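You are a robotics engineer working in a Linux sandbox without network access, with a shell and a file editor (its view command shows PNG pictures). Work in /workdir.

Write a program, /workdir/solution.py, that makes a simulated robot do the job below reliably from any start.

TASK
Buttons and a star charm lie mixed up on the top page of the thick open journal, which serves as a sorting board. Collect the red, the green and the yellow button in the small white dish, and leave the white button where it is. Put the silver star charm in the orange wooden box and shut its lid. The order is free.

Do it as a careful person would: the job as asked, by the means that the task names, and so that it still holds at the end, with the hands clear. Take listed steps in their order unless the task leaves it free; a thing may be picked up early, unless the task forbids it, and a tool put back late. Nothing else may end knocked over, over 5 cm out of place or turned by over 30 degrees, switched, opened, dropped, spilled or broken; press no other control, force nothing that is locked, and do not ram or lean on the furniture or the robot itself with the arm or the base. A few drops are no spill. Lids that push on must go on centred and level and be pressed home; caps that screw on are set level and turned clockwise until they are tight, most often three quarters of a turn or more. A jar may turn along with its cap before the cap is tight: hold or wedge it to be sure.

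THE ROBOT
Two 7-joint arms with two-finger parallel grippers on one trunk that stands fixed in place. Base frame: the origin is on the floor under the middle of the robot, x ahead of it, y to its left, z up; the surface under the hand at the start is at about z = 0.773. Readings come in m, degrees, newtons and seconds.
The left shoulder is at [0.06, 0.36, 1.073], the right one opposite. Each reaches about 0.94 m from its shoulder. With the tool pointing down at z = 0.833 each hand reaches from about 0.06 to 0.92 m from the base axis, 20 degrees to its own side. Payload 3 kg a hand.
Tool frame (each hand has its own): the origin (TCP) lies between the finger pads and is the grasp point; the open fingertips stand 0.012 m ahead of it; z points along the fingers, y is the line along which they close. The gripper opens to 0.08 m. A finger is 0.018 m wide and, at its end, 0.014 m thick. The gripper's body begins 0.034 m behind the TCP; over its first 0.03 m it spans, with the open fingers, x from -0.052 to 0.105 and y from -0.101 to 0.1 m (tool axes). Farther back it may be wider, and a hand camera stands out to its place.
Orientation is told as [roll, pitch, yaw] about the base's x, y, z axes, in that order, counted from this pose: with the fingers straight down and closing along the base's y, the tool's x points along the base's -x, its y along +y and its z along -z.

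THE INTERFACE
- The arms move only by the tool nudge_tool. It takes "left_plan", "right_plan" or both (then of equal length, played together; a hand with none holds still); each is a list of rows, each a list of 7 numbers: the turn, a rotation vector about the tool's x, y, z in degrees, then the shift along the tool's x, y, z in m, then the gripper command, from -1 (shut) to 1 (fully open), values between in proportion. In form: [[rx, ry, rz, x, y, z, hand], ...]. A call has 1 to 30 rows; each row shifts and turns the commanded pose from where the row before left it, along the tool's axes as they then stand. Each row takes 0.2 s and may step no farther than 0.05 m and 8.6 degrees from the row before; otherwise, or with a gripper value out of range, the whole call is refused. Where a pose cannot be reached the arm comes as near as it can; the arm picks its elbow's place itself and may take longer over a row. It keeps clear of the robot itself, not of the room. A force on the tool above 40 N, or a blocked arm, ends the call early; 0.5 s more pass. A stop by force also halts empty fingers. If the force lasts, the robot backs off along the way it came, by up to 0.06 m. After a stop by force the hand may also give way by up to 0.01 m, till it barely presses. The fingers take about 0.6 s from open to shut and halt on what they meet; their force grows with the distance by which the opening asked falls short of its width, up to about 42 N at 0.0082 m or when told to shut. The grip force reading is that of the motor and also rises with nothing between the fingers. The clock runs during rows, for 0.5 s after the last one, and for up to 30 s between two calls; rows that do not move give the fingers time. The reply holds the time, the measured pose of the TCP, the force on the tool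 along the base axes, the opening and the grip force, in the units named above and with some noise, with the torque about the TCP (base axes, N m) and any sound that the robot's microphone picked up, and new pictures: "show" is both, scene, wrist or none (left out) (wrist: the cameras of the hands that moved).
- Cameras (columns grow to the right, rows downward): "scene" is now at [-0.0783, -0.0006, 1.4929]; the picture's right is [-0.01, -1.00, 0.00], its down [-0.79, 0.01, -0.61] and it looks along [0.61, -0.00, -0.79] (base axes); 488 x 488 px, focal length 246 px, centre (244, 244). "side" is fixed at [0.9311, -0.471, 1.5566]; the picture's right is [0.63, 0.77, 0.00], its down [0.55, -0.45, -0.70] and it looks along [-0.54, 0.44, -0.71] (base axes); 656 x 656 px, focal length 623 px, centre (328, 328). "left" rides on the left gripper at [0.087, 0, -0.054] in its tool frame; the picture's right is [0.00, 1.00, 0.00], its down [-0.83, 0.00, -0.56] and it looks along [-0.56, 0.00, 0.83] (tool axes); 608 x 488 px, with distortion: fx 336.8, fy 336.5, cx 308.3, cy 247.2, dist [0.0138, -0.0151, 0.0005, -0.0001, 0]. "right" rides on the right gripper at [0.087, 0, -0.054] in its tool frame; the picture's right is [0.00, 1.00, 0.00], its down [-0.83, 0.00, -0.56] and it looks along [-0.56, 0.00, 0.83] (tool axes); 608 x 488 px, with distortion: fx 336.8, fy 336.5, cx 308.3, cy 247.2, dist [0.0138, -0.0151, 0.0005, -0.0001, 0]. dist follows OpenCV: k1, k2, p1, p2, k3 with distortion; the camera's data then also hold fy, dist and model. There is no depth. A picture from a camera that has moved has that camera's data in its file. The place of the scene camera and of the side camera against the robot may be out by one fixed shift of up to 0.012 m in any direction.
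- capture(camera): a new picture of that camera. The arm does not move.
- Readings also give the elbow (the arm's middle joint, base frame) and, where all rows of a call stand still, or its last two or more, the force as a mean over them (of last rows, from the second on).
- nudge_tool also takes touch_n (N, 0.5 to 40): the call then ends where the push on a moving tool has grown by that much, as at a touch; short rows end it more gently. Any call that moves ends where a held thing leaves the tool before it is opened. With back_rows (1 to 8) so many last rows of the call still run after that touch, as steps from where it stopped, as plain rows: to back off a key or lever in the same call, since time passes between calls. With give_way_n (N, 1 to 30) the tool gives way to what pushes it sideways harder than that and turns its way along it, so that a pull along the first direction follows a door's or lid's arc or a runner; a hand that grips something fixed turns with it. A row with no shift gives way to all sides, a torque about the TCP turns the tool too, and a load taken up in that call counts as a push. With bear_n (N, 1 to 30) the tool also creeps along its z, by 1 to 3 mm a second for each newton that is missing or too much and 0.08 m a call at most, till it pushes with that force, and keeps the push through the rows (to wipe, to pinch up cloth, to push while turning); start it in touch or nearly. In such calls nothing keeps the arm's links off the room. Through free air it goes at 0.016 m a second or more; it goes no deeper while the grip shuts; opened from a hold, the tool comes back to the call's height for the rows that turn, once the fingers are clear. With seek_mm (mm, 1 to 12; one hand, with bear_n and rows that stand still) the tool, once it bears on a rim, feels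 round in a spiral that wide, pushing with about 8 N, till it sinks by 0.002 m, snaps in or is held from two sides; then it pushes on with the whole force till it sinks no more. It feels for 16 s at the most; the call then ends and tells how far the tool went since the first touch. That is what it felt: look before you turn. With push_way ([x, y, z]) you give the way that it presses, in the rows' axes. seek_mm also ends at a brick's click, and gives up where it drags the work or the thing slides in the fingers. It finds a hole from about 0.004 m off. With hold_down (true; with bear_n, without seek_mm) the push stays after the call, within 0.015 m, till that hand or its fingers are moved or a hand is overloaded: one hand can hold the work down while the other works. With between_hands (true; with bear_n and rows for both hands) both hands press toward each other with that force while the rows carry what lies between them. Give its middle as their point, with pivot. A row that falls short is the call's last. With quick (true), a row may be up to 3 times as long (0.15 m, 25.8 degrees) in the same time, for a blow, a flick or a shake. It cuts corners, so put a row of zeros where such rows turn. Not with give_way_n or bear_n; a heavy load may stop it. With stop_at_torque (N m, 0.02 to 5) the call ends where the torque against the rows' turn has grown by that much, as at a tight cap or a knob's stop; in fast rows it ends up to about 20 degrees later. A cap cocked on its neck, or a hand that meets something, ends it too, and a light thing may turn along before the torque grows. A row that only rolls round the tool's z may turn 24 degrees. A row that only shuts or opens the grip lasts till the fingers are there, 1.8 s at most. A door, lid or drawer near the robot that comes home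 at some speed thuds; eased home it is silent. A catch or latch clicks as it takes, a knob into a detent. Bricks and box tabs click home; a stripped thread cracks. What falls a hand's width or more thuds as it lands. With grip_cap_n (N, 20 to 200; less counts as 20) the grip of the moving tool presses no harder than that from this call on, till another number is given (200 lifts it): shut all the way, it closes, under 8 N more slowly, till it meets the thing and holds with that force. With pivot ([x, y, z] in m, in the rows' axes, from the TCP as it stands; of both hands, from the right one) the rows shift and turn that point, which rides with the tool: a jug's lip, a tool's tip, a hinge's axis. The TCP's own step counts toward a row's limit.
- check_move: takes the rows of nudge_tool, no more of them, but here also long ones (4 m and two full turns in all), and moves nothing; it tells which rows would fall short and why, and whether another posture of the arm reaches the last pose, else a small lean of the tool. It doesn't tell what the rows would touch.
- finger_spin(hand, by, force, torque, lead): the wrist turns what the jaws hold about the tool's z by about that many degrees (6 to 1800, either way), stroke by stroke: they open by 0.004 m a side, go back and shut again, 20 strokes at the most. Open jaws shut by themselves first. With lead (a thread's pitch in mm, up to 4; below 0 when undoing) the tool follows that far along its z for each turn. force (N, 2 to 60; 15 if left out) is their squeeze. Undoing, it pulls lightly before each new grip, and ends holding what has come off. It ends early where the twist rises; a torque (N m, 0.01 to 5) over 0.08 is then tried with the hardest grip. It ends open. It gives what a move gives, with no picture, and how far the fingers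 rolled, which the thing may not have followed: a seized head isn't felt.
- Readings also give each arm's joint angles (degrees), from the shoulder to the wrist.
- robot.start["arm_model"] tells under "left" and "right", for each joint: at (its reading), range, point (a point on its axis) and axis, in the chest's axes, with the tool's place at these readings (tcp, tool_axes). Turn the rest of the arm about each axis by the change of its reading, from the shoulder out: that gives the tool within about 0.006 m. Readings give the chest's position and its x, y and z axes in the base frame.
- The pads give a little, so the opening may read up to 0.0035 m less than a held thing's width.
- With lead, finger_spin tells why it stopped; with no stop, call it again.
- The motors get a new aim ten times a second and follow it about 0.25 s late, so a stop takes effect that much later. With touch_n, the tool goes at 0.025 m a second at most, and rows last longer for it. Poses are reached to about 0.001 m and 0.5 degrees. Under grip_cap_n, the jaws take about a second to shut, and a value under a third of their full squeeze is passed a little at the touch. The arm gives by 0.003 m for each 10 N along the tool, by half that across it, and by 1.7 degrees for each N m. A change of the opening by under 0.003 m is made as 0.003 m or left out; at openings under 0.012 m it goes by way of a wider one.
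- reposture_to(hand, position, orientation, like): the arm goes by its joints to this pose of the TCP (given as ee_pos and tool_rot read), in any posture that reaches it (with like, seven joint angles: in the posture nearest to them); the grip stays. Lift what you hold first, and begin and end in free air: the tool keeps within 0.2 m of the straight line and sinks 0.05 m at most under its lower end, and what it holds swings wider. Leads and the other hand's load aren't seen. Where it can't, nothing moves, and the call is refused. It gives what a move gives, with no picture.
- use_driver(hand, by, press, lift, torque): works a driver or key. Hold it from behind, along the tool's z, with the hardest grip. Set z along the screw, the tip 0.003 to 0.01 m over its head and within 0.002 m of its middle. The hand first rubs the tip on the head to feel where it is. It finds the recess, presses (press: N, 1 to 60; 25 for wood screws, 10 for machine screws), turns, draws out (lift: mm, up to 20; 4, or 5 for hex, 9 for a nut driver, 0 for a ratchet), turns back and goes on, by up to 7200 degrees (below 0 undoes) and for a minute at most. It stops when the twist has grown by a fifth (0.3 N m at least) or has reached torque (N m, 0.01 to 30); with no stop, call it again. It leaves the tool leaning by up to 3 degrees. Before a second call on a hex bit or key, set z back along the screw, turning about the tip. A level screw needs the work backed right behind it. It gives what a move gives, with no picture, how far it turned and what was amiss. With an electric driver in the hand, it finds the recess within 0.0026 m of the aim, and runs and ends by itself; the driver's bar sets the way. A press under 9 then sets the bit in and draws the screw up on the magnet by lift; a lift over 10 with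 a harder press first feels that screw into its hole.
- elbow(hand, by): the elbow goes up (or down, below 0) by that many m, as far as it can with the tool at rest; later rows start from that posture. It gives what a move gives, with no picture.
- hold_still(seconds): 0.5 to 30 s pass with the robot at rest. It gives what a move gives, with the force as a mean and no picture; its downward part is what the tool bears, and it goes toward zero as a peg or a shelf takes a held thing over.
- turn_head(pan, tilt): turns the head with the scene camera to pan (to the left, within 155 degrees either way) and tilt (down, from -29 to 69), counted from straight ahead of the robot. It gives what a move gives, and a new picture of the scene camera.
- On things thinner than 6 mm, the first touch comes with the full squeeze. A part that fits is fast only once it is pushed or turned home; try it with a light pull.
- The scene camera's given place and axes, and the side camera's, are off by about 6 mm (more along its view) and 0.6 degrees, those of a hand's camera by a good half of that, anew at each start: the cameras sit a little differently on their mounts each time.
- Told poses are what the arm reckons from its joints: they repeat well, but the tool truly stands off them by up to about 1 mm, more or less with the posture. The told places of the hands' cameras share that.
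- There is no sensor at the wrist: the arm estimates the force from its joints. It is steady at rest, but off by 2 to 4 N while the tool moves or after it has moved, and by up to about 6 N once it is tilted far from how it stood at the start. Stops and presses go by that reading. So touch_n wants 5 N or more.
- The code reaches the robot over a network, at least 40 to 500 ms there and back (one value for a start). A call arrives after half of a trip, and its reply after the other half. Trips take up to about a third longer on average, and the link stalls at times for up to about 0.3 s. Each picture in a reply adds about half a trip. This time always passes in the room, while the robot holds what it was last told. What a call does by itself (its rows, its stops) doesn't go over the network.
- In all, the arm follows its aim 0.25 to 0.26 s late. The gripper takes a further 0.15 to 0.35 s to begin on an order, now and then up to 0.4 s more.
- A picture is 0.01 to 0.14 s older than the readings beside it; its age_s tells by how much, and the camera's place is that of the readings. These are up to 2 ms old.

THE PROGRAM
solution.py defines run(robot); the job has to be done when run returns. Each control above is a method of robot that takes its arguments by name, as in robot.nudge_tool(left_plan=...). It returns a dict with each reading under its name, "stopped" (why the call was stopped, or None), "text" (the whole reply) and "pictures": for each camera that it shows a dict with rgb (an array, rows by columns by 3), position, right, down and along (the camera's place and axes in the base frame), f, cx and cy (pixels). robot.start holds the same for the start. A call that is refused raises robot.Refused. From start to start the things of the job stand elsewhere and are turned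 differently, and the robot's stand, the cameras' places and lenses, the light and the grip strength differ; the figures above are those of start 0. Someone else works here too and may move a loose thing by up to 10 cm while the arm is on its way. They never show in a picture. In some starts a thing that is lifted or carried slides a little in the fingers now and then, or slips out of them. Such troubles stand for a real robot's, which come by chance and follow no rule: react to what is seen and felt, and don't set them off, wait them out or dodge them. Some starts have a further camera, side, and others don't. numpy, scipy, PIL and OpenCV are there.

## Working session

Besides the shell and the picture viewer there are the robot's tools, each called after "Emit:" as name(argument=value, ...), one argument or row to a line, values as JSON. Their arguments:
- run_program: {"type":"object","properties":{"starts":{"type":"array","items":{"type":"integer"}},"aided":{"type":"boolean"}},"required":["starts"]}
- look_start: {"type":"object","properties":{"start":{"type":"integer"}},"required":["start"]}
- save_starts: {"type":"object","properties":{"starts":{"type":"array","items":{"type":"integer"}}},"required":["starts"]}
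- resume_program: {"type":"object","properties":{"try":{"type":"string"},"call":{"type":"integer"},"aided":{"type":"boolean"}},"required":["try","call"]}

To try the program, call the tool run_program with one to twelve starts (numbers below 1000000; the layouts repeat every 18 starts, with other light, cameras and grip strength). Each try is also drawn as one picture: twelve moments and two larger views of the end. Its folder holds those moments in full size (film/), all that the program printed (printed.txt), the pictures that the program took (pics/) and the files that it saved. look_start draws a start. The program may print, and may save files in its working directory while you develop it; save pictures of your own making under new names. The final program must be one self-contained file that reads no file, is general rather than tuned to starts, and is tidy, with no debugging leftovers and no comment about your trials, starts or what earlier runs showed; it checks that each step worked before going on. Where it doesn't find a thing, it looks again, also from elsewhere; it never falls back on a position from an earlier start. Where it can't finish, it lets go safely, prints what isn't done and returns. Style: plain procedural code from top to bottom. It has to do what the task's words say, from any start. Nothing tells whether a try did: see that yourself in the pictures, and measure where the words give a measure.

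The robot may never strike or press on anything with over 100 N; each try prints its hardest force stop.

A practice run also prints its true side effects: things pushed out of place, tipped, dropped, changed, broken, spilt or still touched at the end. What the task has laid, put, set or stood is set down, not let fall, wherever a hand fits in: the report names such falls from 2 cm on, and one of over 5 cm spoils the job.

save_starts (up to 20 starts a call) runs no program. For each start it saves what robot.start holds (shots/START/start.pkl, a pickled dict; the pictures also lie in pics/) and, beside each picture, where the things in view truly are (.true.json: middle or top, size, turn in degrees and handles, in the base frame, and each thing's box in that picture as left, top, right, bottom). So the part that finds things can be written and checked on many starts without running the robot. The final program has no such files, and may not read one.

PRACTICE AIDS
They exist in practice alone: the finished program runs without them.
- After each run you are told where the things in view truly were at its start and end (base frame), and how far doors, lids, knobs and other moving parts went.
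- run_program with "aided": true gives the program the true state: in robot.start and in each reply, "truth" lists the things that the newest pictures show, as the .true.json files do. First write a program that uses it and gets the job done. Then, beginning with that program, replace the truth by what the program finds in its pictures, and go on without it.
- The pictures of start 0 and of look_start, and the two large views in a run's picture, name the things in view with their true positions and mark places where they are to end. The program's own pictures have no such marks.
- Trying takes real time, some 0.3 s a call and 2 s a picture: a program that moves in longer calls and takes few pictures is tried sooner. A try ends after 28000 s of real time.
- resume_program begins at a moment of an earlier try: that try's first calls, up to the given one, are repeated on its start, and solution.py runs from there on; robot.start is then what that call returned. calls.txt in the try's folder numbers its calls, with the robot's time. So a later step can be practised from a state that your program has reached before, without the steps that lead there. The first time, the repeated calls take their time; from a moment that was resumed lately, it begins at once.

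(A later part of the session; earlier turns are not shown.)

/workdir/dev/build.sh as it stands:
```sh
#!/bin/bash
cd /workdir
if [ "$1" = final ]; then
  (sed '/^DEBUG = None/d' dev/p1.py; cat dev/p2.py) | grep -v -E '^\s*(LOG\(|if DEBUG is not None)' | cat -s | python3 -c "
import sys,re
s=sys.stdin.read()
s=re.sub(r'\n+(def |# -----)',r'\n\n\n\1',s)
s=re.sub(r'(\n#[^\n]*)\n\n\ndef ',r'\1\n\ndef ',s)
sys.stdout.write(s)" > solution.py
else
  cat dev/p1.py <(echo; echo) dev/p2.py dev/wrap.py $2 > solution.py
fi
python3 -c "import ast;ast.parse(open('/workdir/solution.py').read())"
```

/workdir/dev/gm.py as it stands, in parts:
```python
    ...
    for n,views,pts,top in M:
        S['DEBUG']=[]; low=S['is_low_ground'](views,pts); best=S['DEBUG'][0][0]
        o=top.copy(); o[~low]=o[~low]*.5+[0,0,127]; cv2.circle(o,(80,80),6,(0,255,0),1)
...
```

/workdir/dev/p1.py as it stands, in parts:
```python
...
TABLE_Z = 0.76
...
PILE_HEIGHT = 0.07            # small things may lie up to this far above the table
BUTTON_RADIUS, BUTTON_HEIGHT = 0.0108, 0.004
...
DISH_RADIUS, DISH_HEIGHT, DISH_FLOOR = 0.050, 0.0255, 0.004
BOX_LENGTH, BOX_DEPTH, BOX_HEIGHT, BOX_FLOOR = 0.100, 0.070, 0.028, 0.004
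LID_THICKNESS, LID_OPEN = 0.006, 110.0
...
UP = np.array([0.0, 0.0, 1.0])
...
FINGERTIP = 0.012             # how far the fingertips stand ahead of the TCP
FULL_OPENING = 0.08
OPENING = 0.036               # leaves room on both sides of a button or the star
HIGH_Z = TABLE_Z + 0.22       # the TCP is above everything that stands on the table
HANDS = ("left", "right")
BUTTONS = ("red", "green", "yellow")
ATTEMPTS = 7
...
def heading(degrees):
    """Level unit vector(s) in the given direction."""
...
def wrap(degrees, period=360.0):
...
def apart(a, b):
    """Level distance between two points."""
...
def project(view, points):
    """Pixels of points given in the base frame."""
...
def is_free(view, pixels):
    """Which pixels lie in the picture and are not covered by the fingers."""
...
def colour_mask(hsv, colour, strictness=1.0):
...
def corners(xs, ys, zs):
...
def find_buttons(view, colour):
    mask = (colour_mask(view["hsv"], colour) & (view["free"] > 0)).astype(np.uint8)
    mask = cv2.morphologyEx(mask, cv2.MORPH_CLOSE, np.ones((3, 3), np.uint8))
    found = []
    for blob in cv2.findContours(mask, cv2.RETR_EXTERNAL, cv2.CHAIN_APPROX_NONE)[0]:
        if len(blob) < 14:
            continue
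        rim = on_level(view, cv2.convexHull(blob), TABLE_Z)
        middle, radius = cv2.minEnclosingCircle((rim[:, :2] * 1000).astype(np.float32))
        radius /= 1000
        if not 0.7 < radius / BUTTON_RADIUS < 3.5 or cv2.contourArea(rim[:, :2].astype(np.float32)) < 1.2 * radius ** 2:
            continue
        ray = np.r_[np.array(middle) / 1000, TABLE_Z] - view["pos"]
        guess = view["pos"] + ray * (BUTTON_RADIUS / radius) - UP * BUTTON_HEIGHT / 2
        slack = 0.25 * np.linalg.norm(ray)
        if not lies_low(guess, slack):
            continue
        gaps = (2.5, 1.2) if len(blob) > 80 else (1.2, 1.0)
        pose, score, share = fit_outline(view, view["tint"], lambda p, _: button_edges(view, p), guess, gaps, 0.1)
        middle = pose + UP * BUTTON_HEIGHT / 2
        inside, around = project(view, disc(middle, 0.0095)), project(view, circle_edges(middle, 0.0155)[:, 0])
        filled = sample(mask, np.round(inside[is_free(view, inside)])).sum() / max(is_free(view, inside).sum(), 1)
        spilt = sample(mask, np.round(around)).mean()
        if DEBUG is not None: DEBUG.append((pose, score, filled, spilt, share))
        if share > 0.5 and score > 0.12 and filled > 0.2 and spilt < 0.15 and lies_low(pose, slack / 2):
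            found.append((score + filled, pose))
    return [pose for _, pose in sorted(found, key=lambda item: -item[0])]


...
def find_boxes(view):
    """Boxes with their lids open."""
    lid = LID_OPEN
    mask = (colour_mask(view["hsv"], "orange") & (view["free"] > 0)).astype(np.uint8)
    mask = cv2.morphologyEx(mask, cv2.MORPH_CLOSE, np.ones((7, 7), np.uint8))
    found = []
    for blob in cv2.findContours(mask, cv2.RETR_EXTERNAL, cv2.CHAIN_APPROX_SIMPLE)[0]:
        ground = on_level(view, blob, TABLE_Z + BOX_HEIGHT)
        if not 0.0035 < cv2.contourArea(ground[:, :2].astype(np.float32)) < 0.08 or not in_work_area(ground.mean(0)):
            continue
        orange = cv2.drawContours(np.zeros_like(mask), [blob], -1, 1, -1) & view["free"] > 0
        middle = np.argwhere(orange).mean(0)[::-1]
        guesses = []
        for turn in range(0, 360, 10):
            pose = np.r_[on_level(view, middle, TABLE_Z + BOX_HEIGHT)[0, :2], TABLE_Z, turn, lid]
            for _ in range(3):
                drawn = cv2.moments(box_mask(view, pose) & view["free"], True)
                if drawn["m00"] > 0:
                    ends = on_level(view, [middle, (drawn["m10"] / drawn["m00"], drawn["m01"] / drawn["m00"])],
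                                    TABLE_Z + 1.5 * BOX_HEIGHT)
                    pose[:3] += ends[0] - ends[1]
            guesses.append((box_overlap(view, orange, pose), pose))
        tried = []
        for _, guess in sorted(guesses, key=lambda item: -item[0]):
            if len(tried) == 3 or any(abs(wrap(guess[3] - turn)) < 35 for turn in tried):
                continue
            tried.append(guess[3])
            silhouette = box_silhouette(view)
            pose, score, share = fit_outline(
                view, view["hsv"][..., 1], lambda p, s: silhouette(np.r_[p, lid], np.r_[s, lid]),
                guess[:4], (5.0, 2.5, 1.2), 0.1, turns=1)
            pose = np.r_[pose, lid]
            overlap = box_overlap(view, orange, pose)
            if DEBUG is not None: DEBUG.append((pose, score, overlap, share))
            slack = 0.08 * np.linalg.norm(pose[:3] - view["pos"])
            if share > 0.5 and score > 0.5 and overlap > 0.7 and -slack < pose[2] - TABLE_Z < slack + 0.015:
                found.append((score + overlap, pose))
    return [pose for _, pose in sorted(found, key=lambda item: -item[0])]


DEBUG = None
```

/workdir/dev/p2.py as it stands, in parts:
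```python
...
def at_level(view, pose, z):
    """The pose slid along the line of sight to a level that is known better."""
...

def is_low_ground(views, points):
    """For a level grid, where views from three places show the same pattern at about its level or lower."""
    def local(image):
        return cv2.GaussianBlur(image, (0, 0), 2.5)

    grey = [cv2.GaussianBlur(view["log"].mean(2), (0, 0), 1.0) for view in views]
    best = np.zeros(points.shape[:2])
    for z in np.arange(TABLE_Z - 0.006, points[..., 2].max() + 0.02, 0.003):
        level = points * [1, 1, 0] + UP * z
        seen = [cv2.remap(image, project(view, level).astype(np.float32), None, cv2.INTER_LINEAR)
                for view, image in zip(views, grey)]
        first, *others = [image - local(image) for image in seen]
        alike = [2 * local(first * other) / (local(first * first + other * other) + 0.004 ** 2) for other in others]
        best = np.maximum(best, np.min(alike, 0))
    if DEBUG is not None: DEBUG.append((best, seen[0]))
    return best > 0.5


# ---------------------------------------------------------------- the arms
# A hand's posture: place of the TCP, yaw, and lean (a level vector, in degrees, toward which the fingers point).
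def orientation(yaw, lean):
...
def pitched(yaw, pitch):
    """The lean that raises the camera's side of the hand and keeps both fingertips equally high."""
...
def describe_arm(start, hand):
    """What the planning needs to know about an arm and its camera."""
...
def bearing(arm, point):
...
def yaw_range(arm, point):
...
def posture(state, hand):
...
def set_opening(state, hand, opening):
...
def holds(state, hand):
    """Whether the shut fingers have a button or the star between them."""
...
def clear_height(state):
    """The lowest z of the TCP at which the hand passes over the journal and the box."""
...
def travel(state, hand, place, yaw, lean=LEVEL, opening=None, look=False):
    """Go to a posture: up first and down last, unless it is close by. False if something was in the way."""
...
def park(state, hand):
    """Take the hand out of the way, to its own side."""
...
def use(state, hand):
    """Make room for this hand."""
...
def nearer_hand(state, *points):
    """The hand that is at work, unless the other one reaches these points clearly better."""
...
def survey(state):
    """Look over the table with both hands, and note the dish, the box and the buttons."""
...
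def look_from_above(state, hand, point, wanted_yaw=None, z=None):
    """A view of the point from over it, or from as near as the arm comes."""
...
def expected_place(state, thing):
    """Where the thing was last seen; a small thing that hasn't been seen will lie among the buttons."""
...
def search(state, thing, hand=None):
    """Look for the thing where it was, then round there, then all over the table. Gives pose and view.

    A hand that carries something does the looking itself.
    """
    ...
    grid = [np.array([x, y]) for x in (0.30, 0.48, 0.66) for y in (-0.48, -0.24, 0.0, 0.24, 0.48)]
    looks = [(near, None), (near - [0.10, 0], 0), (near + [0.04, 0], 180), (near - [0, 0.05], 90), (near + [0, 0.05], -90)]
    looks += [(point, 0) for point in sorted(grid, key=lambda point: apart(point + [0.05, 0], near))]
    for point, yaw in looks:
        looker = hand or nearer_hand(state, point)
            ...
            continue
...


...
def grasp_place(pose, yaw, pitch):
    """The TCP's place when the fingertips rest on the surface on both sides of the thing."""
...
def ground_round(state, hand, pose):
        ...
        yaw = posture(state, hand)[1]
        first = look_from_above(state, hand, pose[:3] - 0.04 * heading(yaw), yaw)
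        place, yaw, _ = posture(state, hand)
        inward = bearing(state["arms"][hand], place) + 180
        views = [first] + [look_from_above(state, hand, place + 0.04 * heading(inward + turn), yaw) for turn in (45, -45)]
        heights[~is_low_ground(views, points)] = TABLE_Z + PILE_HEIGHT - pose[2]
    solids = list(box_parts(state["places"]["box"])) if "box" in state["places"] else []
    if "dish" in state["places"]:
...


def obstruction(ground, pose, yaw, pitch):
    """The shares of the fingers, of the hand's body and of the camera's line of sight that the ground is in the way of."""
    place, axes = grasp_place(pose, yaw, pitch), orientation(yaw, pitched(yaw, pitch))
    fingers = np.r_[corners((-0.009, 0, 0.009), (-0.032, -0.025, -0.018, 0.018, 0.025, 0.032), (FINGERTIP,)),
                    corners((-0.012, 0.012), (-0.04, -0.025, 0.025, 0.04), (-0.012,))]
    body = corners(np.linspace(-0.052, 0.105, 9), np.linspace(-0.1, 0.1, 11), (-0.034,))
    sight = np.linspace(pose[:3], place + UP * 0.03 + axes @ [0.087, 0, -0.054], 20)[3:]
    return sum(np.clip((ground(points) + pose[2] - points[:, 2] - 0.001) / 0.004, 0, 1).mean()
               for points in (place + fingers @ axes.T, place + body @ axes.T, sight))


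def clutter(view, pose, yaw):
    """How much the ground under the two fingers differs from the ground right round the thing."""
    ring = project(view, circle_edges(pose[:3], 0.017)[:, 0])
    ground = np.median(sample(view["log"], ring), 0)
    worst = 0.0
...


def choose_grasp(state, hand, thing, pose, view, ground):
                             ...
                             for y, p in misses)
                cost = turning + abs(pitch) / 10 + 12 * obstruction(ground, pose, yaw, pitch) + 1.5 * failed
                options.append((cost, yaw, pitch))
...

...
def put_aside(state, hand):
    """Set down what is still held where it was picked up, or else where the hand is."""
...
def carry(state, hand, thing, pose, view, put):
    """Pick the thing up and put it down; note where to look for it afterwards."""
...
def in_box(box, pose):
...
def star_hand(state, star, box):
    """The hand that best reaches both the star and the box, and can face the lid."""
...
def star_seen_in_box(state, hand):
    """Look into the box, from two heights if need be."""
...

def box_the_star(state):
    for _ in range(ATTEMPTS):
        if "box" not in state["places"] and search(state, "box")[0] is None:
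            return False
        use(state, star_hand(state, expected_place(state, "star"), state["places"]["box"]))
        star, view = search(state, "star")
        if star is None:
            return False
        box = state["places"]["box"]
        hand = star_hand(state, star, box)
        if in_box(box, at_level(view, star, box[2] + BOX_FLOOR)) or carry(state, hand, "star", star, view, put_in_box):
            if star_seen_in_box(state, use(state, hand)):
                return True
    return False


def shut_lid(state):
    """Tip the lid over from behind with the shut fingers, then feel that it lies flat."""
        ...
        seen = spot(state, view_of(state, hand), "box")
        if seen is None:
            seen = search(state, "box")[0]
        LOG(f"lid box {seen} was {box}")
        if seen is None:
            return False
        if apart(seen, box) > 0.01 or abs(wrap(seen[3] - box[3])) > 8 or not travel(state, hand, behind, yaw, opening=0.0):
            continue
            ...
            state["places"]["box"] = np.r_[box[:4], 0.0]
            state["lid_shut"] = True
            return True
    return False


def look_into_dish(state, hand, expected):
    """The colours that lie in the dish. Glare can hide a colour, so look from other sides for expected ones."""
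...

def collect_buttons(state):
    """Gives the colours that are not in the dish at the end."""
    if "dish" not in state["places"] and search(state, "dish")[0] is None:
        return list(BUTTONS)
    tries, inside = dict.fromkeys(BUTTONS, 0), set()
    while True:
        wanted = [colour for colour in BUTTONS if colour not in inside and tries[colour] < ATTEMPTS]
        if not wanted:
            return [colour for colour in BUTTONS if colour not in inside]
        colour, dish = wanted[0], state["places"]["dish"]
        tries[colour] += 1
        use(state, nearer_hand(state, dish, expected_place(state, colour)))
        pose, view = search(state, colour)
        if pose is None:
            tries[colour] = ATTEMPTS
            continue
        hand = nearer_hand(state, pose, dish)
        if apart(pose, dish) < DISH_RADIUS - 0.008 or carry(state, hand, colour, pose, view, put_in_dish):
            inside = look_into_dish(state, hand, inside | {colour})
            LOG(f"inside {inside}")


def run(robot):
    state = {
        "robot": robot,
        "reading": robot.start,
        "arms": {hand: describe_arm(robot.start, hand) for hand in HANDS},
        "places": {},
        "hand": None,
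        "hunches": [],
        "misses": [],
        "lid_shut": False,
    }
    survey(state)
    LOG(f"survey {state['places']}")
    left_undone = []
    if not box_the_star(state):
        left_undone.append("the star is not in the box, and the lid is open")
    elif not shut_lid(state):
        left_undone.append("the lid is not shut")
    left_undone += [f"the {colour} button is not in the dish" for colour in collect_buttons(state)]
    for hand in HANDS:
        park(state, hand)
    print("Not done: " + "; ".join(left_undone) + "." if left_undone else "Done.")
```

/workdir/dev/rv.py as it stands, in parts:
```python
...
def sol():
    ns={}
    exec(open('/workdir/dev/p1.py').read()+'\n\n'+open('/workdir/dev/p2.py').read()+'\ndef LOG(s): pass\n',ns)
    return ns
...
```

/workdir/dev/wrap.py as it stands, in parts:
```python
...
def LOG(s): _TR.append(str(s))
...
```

View /workdir/pics/m.png

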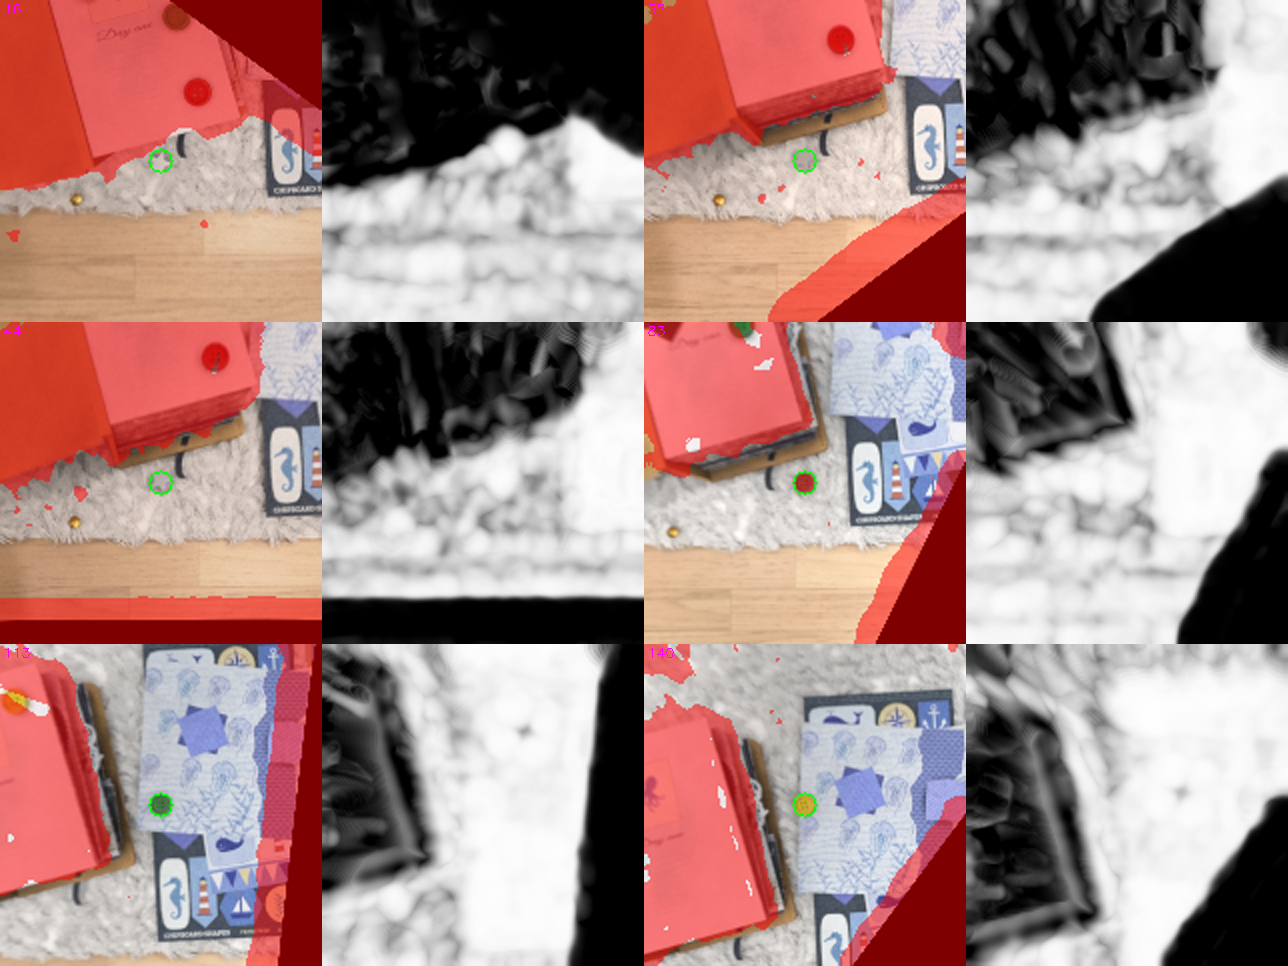

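```bash
cd /workdir; cp dev/p1.py dev/p1_v2.py; cp dev/p2.py dev/p2_v2.py
python3 - <<'E'
import re
p=open('dev/p2.py').read()
old=p[p.index('def is_low_ground'):p.index('# ---------------------------------------------------------------- the arms')]
new='''def raised_ground(views, points):
    """For a level grid, where views from three places show no common pattern at about its level or lower."""
    def local(image):
        return cv2.GaussianBlur(image, (0, 0), 2.5)

    grey = [cv2.GaussianBlur(view["log"].mean(2), (0, 0), 1.0) for view in views]
    best, in_sight = np.zeros(points.shape[:2]), np.ones(points.shape[:2], np.uint8)
    for z in np.arange(TABLE_Z - 0.006, points[..., 2].max() + 0.02, 0.003):
        pixels = [project(view, points * [1, 1, 0] + UP * z).astype(np.float32) for view in views]
        seen = [cv2.remap(image, at, None, cv2.INTER_LINEAR) for image, at in zip(grey, pixels)]
        first, *others = [image - local(image) for image in seen]
        alike = [2 * local(first * other) / (local(first * first + other * other) + 0.004 ** 2) for other in others]
        best = np.maximum(best, np.min(alike, 0))
        for view, at in zip(views, pixels):
            in_sight &= is_free(view, at)
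    raised = (best < 0.5) & cv2.erode(in_sight, np.ones((15, 15), np.uint8))
    if DEBUG is not None: DEBUG.append((best, seen[0]))
    return cv2.morphologyEx(raised, cv2.MORPH_OPEN, np.ones((7, 7), np.uint8)) > 0


'''
p=p.replace(old,new)
p=p.replace('''        first = look_from_above(state, hand, pose[:3] - 0.04 * heading(yaw), yaw)
        place, yaw, _ = posture(state, hand)
        inward = bearing(state["arms"][hand], place) + 180
        views = [first] + [look_from_above(state, hand, place + 0.04 * heading(inward + turn), yaw) for turn in (45, -45)]
        heights[~is_low_ground(views, points)] = TABLE_Z + PILE_HEIGHT - pose[2]
''','''        views = [look_from_above(state, hand, pose[:3] - 0.05 * heading(yaw), yaw)]
        place, yaw, _ = posture(state, hand)
        inward = bearing(state["arms"][hand], place) + 180
        views += [look_from_above(state, hand, place + 0.04 * heading(inward + turn), yaw) for turn in (45, -45)]
        heights[raised_ground(views, points)] = TABLE_Z + PILE_HEIGHT - pose[2]
''')
old=p[p.index('def obstruction'):p.index('def clutter')]
new='''def obstruction(ground, pose, yaw, pitch):
    """How much the ground is in the way of the fingers, the hand's body and the camera's line of sight."""
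    place, axes = grasp_place(pose, yaw, pitch), orientation(yaw, pitched(yaw, pitch))
    fingers = np.r_[corners((-0.009, 0, 0.009), (-0.032, -0.025, -0.018, 0.018, 0.025, 0.032), (FINGERTIP,)),
                    corners((-0.012, 0.012), (-0.04, -0.025, 0.025, 0.04), (-0.012,))]
    body = corners(np.linspace(-0.052, 0.105, 14), np.linspace(-0.1, 0.1, 17), (-0.034,))
    sight = np.linspace(pose[:3], place + UP * 0.03 + axes @ CAMERA_PLACE, 20)[3:]
    total = 0.0
    for points in (place + fingers @ axes.T, place + body @ axes.T, sight):
        depth = np.clip((ground(points) + pose[2] - points[:, 2] - 0.001) / 0.012, 0, 1)
        total += math.sqrt(np.mean(depth ** 2))
    return total


'''
p=p.replace(old,new)
p=p.replace("12 * obstruction(","8 * obstruction(")
old=p[p.index('def run(robot):'):]
new='''def run(robot):
    state = {
        "robot": robot,
        "reading": robot.start,
        "arms": {hand: describe_arm(robot.start, hand) for hand in HANDS},
        "hand": None,             # the hand at work
        "places": {},             # where each thing was last seen
        "hunches": [],            # faint stars that have been followed in this search
        "misses": [],             # grasps that failed
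        "star_in_box": False,
        "lid_shut": False,
        "in_dish": set(),
    }
    try:
        survey(state)
        LOG(f"survey {state['places']}")
        box_the_star(state)
        if state["star_in_box"]:
            shut_lid(state)
        collect_buttons(state)
    except robot.Refused as reason:
        print("The robot refused a call:", reason)
    clear_hands(state)
    undone = [f"the {colour} button is not in the dish" for colour in BUTTONS if colour not in state["in_dish"]]
    if not state["star_in_box"]:
        undone.append("the star is not in the box")
    if not state["lid_shut"]:
        undone.append("the lid is not shut")
    print("Not done: " + "; ".join(undone) + "." if undone else "Done.")
'''
p=p.replace(old,'''def clear_hands(state):
    """Set down whatever is still held, and take both hands away."""
    for hand in HANDS:
        try:
            if holds(state, hand):
                put_aside(state, hand)
            park(state, hand)
        except state["robot"].Refused as reason:
            print(f"The {hand} hand could not be cleared:", reason)


'''+new)
old=p[p.index('def box_the_star'):p.index('def shut_lid')]
new='''def box_the_star(state):
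    for _ in range(ATTEMPTS):
        if "box" not in state["places"] and search(state, "box")[0] is None:
            return
        use(state, star_hand(state, expected_place(state, "star"), state["places"]["box"]))
        star, view = search(state, "star")
        if star is None:
            return
        box = state["places"]["box"]
        hand = star_hand(state, star, box)
        if in_box(box, at_level(view, star, box[2] + BOX_FLOOR)) or carry(state, hand, "star", star, view, put_in_box):
            if star_seen_in_box(state, use(state, hand)):
                state["star_in_box"] = True
                return


'''
p=p.replace(old,new)
p=p.replace('''        if seen is None:
            return False
        if apart(seen, box) > 0.01 or abs(wrap(seen[3] - box[3])) > 8 or not travel(state, hand, behind, yaw, opening=0.0):
            continue
''','''        if seen is None:
            return
        moved = apart(seen, box) > 0.01 or abs(wrap(seen[3] - box[3])) > 8
        if moved or not travel(state, hand, behind, yaw, opening=0.0):
            continue
''')
p=p.replace('''            state["lid_shut"] = True
            return True
    return False
''','''            state["lid_shut"] = True
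            return
''')
old=p[p.index('def collect_buttons'):p.index('def clear_hands')]
new='''def collect_buttons(state):
    if "dish" not in state["places"] and search(state, "dish")[0] is None:
        return
    tries = dict.fromkeys(BUTTONS, 0)
    while True:
        wanted = [colour for colour in BUTTONS if colour not in state["in_dish"] and tries[colour] < ATTEMPTS]
        if not wanted:
            return
        colour, dish = wanted[0], state["places"]["dish"]
        tries[colour] += 1
        use(state, nearer_hand(state, dish, expected_place(state, colour)))
        pose, view = search(state, colour)
        if pose is None:
            tries[colour] = ATTEMPTS
            continue
        hand = nearer_hand(state, pose, dish)
        if apart(pose, dish) < DISH_RADIUS - 0.008 or carry(state, hand, colour, pose, view, put_in_dish):
            state["in_dish"] = look_into_dish(state, hand, state["in_dish"] | {colour})
            LOG(f"inside {state['in_dish']}")


'''
p=p.replace(old,new)
p=p.replace('''    looks = [(near, None), (near - [0.10, 0], 0), (near + [0.04, 0], 180), (near - [0, 0.05], 90), (near + [0, 0.05], -90)]
''','''    looks = [(near, None), (near - [0.10, 0], 0), (near + [0.04, 0], 180),
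             (near - [0, 0.05], 90), (near + [0, 0.05], -90)]
''')
open('dev/p2.py','w').write(p)

p=open('dev/p1.py').read()
p=p.replace('''    lid = LID_OPEN
    mask = (colour_mask(view["hsv"], "orange")''','''    mask = (colour_mask(view["hsv"], "orange")''')
p=p.replace("TABLE_Z, turn, lid]","TABLE_Z, turn, LID_OPEN]").replace("silhouette(np.r_[p, lid], np.r_[s, lid])","silhouette(np.r_[p, LID_OPEN], np.r_[s, LID_OPEN])").replace("pose = np.r_[pose, lid]","pose = np.r_[pose, LID_OPEN]")
p=p.replace('''FULL_OPENING = 0.08
''','''CAMERA_PLACE = np.array([0.087, 0.0, -0.054])     # in the tool frame
FULL_OPENING = 0.08
''')
p=p.replace('''        if not 0.7 < radius / BUTTON_RADIUS < 3.5 or cv2.contourArea(rim[:, :2].astype(np.float32)) < 1.2 * radius ** 2:
''','''        area = cv2.contourArea(rim[:, :2].astype(np.float32))
        if not 0.7 < radius / BUTTON_RADIUS < 3.5 or area < 1.2 * radius ** 2:
''')
open('dev/p1.py','w').write(p)
E
sed -i "s/low=S\['is_low_ground'\](views,pts)/low=~S['raised_ground'](views,pts)/" dev/gm.py
cd dev; python3 gm.py 009; awk 'length>120 && !/LOG\(|DEBUG/' p1.py p2.py
```

```text
(no output)
```

View /workdir/pics/m.png

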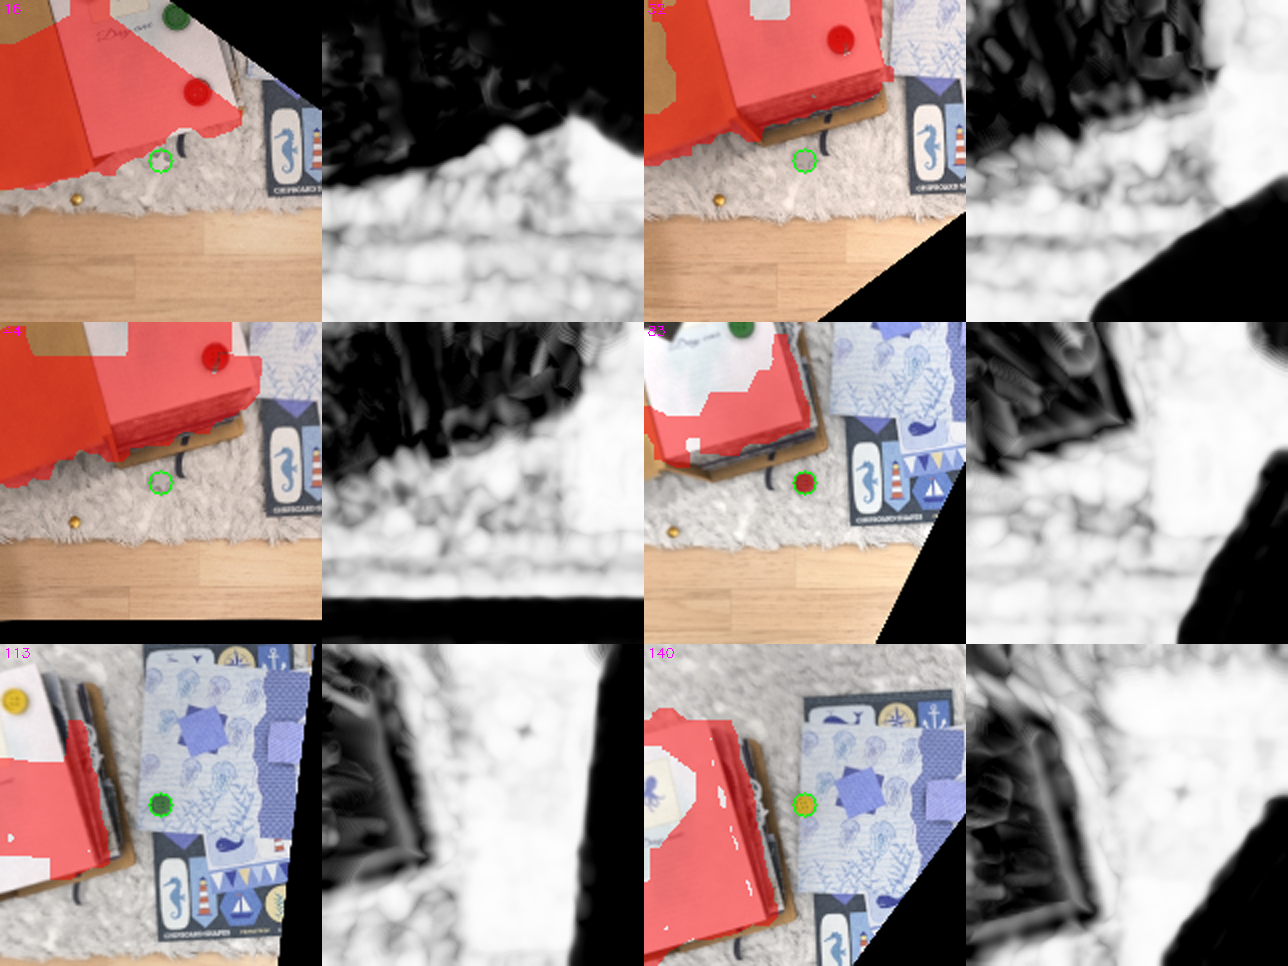

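```bash
cd /workdir; sed -i 's/pose\[:3\] - 0.05 \* heading(yaw), yaw)\]/pose[:3] - 0.04 * heading(yaw), yaw)]/' dev/p2.py
cat > dev/drop2.py <<'E'


# ---- dev: drop each thing once, at a random point on its way
_carry=carry
def carry(state, hand, thing, pose, view, put):
    seen=state.setdefault('_dropped',set())
    if '_rng' not in state: state['_rng']=np.random.default_rng(int(np.asarray(state['robot'].start['pictures']['scene']['rgb']).sum())%100000)
    def dropper(state,hand):
        seen.add(thing); arm=state['arms'][hand]; at=arm['picked'][0]
        goal=state['places']['box' if thing=='star' else 'dish'][:3]
        f=state['_rng'].uniform(*FR)
        p=np.r_[at[:2]+(goal[:2]-at[:2])*f,clear_height(state)]
        travel(state,hand,p,np.clip(posture(state,hand)[1],*yaw_range(arm,p)))
        set_opening(state,hand,0.03); set_opening(state,hand,0.0)
        LOG(f'DROPPED {thing} at {p} f {f:.2f}')
        return put(state,hand)
    return _carry(state,hand,thing,pose,view,put if thing in seen else dropper)
FR=(0.1,0.9)
E
dev/build.sh dev dev/drop2.py
```

```text
(no output)
```

Emit:
run_program(
  starts=[1,2,5,10],
  aided=true,
)

```text
start 1: the program ran to its end; ended at 317 s after 108 calls; force stops 0; side effects: none; picture: runs/010_start1/film.png
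truly, at the start (base frame, m): star charm middle [0.62, -0.012, 0.824], turned -90.0 degrees; wooden trinket box middle [0.294, 0.159, 0.774], turned 138.0 degrees; trinket box lid middle [0.26, 0.122, 0.821], turned to 110.0 degrees (shut 0.0, open 110.0); button middle [0.617, -0.074, 0.824], turned -90.0 degrees; trinket dish middle [0.349, -0.025, 0.773], turned -139.0 degrees; button middle [0.674, -0.058, 0.824], turned -90.0 degrees; button middle [0.732, -0.042, 0.824], turned -90.0 degrees; seahorse chipboard shape middle [0.56, -0.151, 0.775], turned -90.0 degrees; lighthouse chipboard shape middle [0.562, -0.18, 0.775], turned -90.0 degrees; sailing boat chipboard shape middle [0.548, -0.217, 0.775], turned -90.0 degrees; eraser middle [0.52, 0.35, 0.766], turned -70.0 degrees; kelp chipboard shape middle [0.55, -0.261, 0.775], turned -90.0 degrees; jellyfish chipboard shape middle [0.655, -0.158, 0.775], turned -90.0 degrees; first journal insert middle [0.664, -0.023, 0.817], turned to -0.0 degrees (shut 0.0, open 180.0); journal cover middle [0.636, 0.09, 0.81], turned to 190.0 degrees (shut 0.0, open 190.0); chipboard backing board middle [0.667, -0.202, 0.773], turned -90.0 degrees
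truly, at the end (base frame, m): star charm middle [0.553, 0.041, 0.774], turned -44.0 degrees; wooden trinket box middle [0.294, 0.159, 0.774], turned 138.0 degrees; trinket box lid middle [0.26, 0.122, 0.821], turned to 110.0 degrees (shut 0.0, open 110.0); button middle [0.368, -0.026, 0.766], turned -78.0 degrees; trinket dish middle [0.348, -0.025, 0.773], turned -139.0 degrees; button middle [0.347, -0.011, 0.766], turned 162.0 degrees; button middle [0.346, -0.038, 0.766], turned -36.0 degrees; glue cap middle [0.662, -0.46, 0.935], turned 162.0 degrees; blank hang tag middle [0.535, 0.48, 0.761], turned -88.0 degrees; kelp sticker middle [0.543, -0.404, 0.774], its own corners [[0.529, -0.375, 0.774], [0.529, -0.432, 0.774], [0.557, -0.432, 0.774], [0.557, -0.375, 0.774]], 100% lying open; eraser middle [0.52, 0.35, 0.766], turned -70.0 degrees; fair winds sticker middle [0.576, -0.404, 0.774], its own corners [[0.564, -0.375, 0.774], [0.563, -0.432, 0.774], [0.588, -0.432, 0.774], [0.588, -0.375, 0.774]], 100% lying open; bone folder middle [0.55, -0.621, 0.776], turned -78.0 degrees; glue bottle middle [0.662, -0.46, 0.858], turned 162.0 degrees; starfish sticker middle [0.571, -0.342, 0.774], its own corners [[0.551, -0.316, 0.774], [0.551, -0.368, 0.774], [0.601, -0.368, 0.774], [0.601, -0.316, 0.774]], 100% lying open; blank hang tag middle [0.615, 0.48, 0.761], turned -94.0 degrees
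truly, parts that move: trinket box lid turns from 0 (shut) to 110 (open) degrees: 110 at the start, 110 to 110 on the way, 110 at the end; first journal insert turns from 0 (shut) to 180 (open) degrees: -0 at the start, -0 to -0 on the way, 0 at the end; journal cover turns from 0 (shut) to 190 (open) degrees: 190 at the start, 190 to 190 on the way, 190 at the end; second journal insert turns from 0 (shut) to 175 (open) degrees: -0 at the start, -0 to -0 on the way, -0 at the end; third journal insert turns from 0 (shut) to 160 (open) degrees: -0 at the start, -0 to -0 on the way, -0 at the end
Not done: the star is not in the box; the lid is not shut.

start 2: the program ran to its end; ended at 355 s after 158 calls; force stops 0; side effects: none; picture: runs/010_start2/film.png
truly, at the start (base frame, m): star charm middle [0.67, -0.012, 0.824], turned -90.0 degrees; wooden trinket box middle [0.498, 0.031, 0.774], turned 101.0 degrees; trinket box lid middle [0.449, 0.021, 0.821], turned to 110.0 degrees (shut 0.0, open 110.0); button middle [0.667, -0.074, 0.824], turned -90.0 degrees; trinket dish middle [0.445, -0.223, 0.773], turned 74.0 degrees; button middle [0.724, -0.058, 0.824], turned -90.0 degrees; button middle [0.782, -0.042, 0.824], turned -90.0 degrees; journal cover middle [0.686, 0.09, 0.81], turned to 190.0 degrees (shut 0.0, open 190.0); star charm middle [0.499, 0.061, 0.765], turned 150.0 degrees; star charm middle [0.511, 0.005, 0.765], turned 110.0 degrees; eraser middle [0.57, 0.35, 0.766], turned -70.0 degrees; kelp chipboard shape middle [0.6, -0.261, 0.775], turned -90.0 degrees; sailing boat chipboard shape middle [0.598, -0.217, 0.775], turned -90.0 degrees; button middle [0.747, 0.01, 0.824], turned -90.0 degrees; first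 journal insert middle [0.714, -0.023, 0.817], turned to -0.0 degrees (shut 0.0, open 180.0); starfish sticker middle [0.621, -0.342, 0.774], its own corners [[0.601, -0.316, 0.774], [0.601, -0.368, 0.774], [0.651, -0.368, 0.774], [0.651, -0.316, 0.774]], 100% lying open
truly, at the end (base frame, m): star charm middle [0.593, -0.017, 0.774], turned 13.0 degrees; wooden trinket box middle [0.498, 0.031, 0.774], turned 101.0 degrees; trinket box lid middle [0.449, 0.021, 0.821], turned to 110.0 degrees (shut 0.0, open 110.0); button middle [0.432, -0.232, 0.766], turned -72.0 degrees; trinket dish middle [0.444, -0.223, 0.773], turned 74.0 degrees; button middle [0.454, -0.229, 0.766], turned -151.0 degrees; button middle [0.44, -0.211, 0.766], turned -13.0 degrees; glue cap middle [0.712, -0.46, 0.935], turned 162.0 degrees; blank hang tag middle [0.585, 0.48, 0.761], turned -88.0 degrees; kelp sticker middle [0.593, -0.404, 0.774], its own corners [[0.579, -0.375, 0.774], [0.579, -0.432, 0.774], [0.607, -0.432, 0.774], [0.607, -0.375, 0.774]], 100% lying open; eraser middle [0.57, 0.35, 0.766], turned -70.0 degrees; fair winds sticker middle [0.626, -0.404, 0.774], its own corners [[0.614, -0.375, 0.774], [0.613, -0.432, 0.774], [0.638, -0.432, 0.774], [0.638, -0.375, 0.774]], 100% lying open; bone folder middle [0.6, -0.621, 0.776], turned -78.0 degrees; starfish sticker middle [0.621, -0.342, 0.774], its own corners [[0.601, -0.316, 0.774], [0.601, -0.368, 0.774], [0.651, -0.368, 0.774], [0.651, -0.316, 0.774]], 100% lying open; glue bottle middle [0.712, -0.46, 0.858], turned 162.0 degrees; blank hang tag middle [0.665, 0.48, 0.761], turned -94.0 degrees
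truly, parts that move: trinket box lid turns from 0 (shut) to 110 (open) degrees: 110 at the start, 110 to 110 on the way, 110 at the end; journal cover turns from 0 (shut) to 190 (open) degrees: 190 at the start, 190 to 190 on the way, 190 at the end; first journal insert turns from 0 (shut) to 180 (open) degrees: -0 at the start, -0 to 11.2 on the way, 0 at the end; second journal insert turns from 0 (shut) to 175 (open) degrees: -0 at the start, -0 to -0 on the way, -0 at the end; third journal insert turns from 0 (shut) to 160 (open) degrees: -0 at the start, -0 to -0 on the way, -0 at the end
Not done: the star is not in the box; the lid is not shut.

start 5: the program ran to its end; ended at 299 s after 143 calls; force stops 0; side effects: none; picture: runs/010_start5/film.png
truly, at the start (base frame, m): star charm middle [0.72, -0.012, 0.824], turned -90.0 degrees; wooden trinket box middle [0.478, 0.148, 0.774], turned -15.0 degrees; trinket box lid middle [0.491, 0.196, 0.821], turned to 110.0 degrees (shut 0.0, open 110.0); button middle [0.717, -0.074, 0.824], turned -90.0 degrees; trinket dish middle [0.399, -0.16, 0.773], turned 72.0 degrees; button middle [0.774, -0.058, 0.824], turned -90.0 degrees; button middle [0.832, -0.042, 0.824], turned -90.0 degrees; eraser middle [0.62, 0.35, 0.766], turned -70.0 degrees; seahorse chipboard shape middle [0.66, -0.151, 0.775], turned -90.0 degrees; lighthouse chipboard shape middle [0.662, -0.18, 0.775], turned -90.0 degrees; sailing boat chipboard shape middle [0.648, -0.217, 0.775], turned -90.0 degrees; kelp chipboard shape middle [0.65, -0.26, 0.775], turned -90.0 degrees; first journal insert middle [0.764, -0.023, 0.817], turned to -0.0 degrees (shut 0.0, open 180.0); jellyfish chipboard shape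 middle [0.755, -0.158, 0.775], turned -90.0 degrees; star charm middle [0.505, 0.133, 0.765], turned 34.0 degrees; second journal insert middle [0.766, -0.023, 0.806], turned to -0.0 degrees (shut 0.0, open 175.0)
truly, at the end (base frame, m): star charm middle [0.475, 0.14, 0.765], turned -15.0 degrees; wooden trinket box middle [0.478, 0.148, 0.774], turned -15.0 degrees; trinket box lid middle [0.478, 0.148, 0.791], turned to -0.0 degrees (shut 0.0, open 110.0); button middle [0.385, -0.166, 0.766], turned -57.0 degrees; trinket dish middle [0.399, -0.16, 0.773], turned 72.0 degrees; button middle [0.41, -0.169, 0.766], turned -151.0 degrees; button middle [0.4, -0.147, 0.766], turned -23.0 degrees; blank hang tag middle [0.635, 0.48, 0.761], turned -88.0 degrees; kelp sticker middle [0.643, -0.404, 0.774], its own corners [[0.629, -0.375, 0.774], [0.629, -0.432, 0.774], [0.657, -0.432, 0.774], [0.657, -0.375, 0.774]], 100% lying open; eraser middle [0.62, 0.35, 0.766], turned -70.0 degrees; glue cap middle [0.762, -0.46, 0.935], turned 162.0 degrees; bone folder middle [0.65, -0.62, 0.776], turned -78.0 degrees; fair winds sticker middle [0.676, -0.404, 0.774], its own corners [[0.664, -0.375, 0.774], [0.664, -0.432, 0.774], [0.688, -0.432, 0.774], [0.688, -0.375, 0.774]], 100% lying open
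truly, parts that move: trinket box lid turns from 0 (shut) to 110 (open) degrees: 110 at the start, -0 to 110 on the way, -0 at the end; first journal insert turns from 0 (shut) to 180 (open) degrees: -0 at the start, -0 to 4.9 on the way, 0 at the end; second journal insert turns from 0 (shut) to 175 (open) degrees: -0 at the start, -0 to -0 on the way, -0 at the end; third journal insert turns from 0 (shut) to 160 (open) degrees: -0 at the start, -0 to -0 on the way, -0 at the end; journal cover turns from 0 (shut) to 190 (open) degrees: 190 at the start, 190 to 190 on the way, 190 at the end
Done.

start 10: the program ran to its end; ended at 473 s after 140 calls; force stops 0; side effects: none; picture: runs/010_start10/film.png
truly, at the start (base frame, m): star charm middle [0.62, -0.062, 0.824], turned -90.0 degrees; wooden trinket box middle [0.425, 0.032, 0.774], turned 81.0 degrees; trinket box lid middle [0.376, 0.04, 0.821], turned to 110.0 degrees (shut 0.0, open 110.0); button middle [0.617, -0.124, 0.824], turned -90.0 degrees; trinket dish middle [0.439, -0.098, 0.773], turned -176.0 degrees; button middle [0.674, -0.108, 0.824], turned -90.0 degrees; button middle [0.732, -0.092, 0.824], turned -90.0 degrees; eraser middle [0.52, 0.3, 0.766], turned -70.0 degrees; journal cover middle [0.636, 0.04, 0.81], turned to 190.0 degrees (shut 0.0, open 190.0); glue cap middle [0.662, -0.51, 0.935], turned 162.0 degrees; ink pad lid middle [0.8, 0.33, 0.777], turned -90.0 degrees; ink pad middle [0.8, 0.33, 0.769], turned -90.0 degrees; blank hang tag middle [0.615, 0.43, 0.761], turned -94.0 degrees; sailing boat chipboard shape middle [0.548, -0.267, 0.775], turned -90.0 degrees; blank hang tag middle [0.69, 0.43, 0.761], turned -87.0 degrees; lighthouse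 chipboard shape middle [0.562, -0.23, 0.775], turned -90.0 degrees
truly, at the end (base frame, m): star charm middle [0.471, 0.043, 0.77], turned 80.0 degrees; wooden trinket box middle [0.425, 0.032, 0.774], turned 81.0 degrees; trinket box lid middle [0.376, 0.04, 0.821], turned to 110.0 degrees (shut 0.0, open 110.0); button middle [0.425, -0.1, 0.766], turned -95.0 degrees; trinket dish middle [0.439, -0.098, 0.773], turned -176.0 degrees; button middle [0.447, -0.097, 0.766], turned -96.0 degrees; button middle [0.444, -0.084, 0.769], turned -37.0 degrees; glue cap middle [0.662, -0.51, 0.935], turned 162.0 degrees; kelp sticker middle [0.543, -0.454, 0.774], its own corners [[0.529, -0.425, 0.774], [0.529, -0.482, 0.774], [0.557, -0.482, 0.774], [0.557, -0.425, 0.774]], 100% lying open; blank hang tag middle [0.535, 0.43, 0.761], turned -88.0 degrees; fair winds sticker middle [0.576, -0.454, 0.774], its own corners [[0.563, -0.425, 0.774], [0.563, -0.482, 0.774], [0.588, -0.482, 0.774], [0.588, -0.425, 0.774]], 100% lying open; starfish sticker middle [0.571, -0.392, 0.774], its own corners [[0.551, -0.366, 0.774], [0.551, -0.418, 0.774], [0.601, -0.418, 0.774], [0.601, -0.366, 0.774]], 100% lying open; glue bottle middle [0.662, -0.51, 0.858], turned 162.0 degrees; kelp chipboard shape middle [0.55, -0.311, 0.775], turned -90.0 degrees; eraser middle [0.52, 0.3, 0.766], turned -70.0 degrees; herring sticker middle [0.62, -0.455, 0.774], its own corners [[0.596, -0.427, 0.774], [0.596, -0.483, 0.774], [0.644, -0.483, 0.774], [0.644, -0.427, 0.774]], 100% lying open
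truly, parts that move: trinket box lid turns from 0 (shut) to 110 (open) degrees: 110 at the start, 110 to 110 on the way, 110 at the end; journal cover turns from 0 (shut) to 190 (open) degrees: 190 at the start, 190 to 190 on the way, 190 at the end; first journal insert turns from 0 (shut) to 180 (open) degrees: -0 at the start, -0 to -0 on the way, 0 at the end; second journal insert turns from 0 (shut) to 175 (open) degrees: -0 at the start, -0 to -0 on the way, -0 at the end; third journal insert turns from 0 (shut) to 160 (open) degrees: -0 at the start, -0 to -0 on the way, -0 at the end
Not done: the star is not in the box; the lid is not shut.
```

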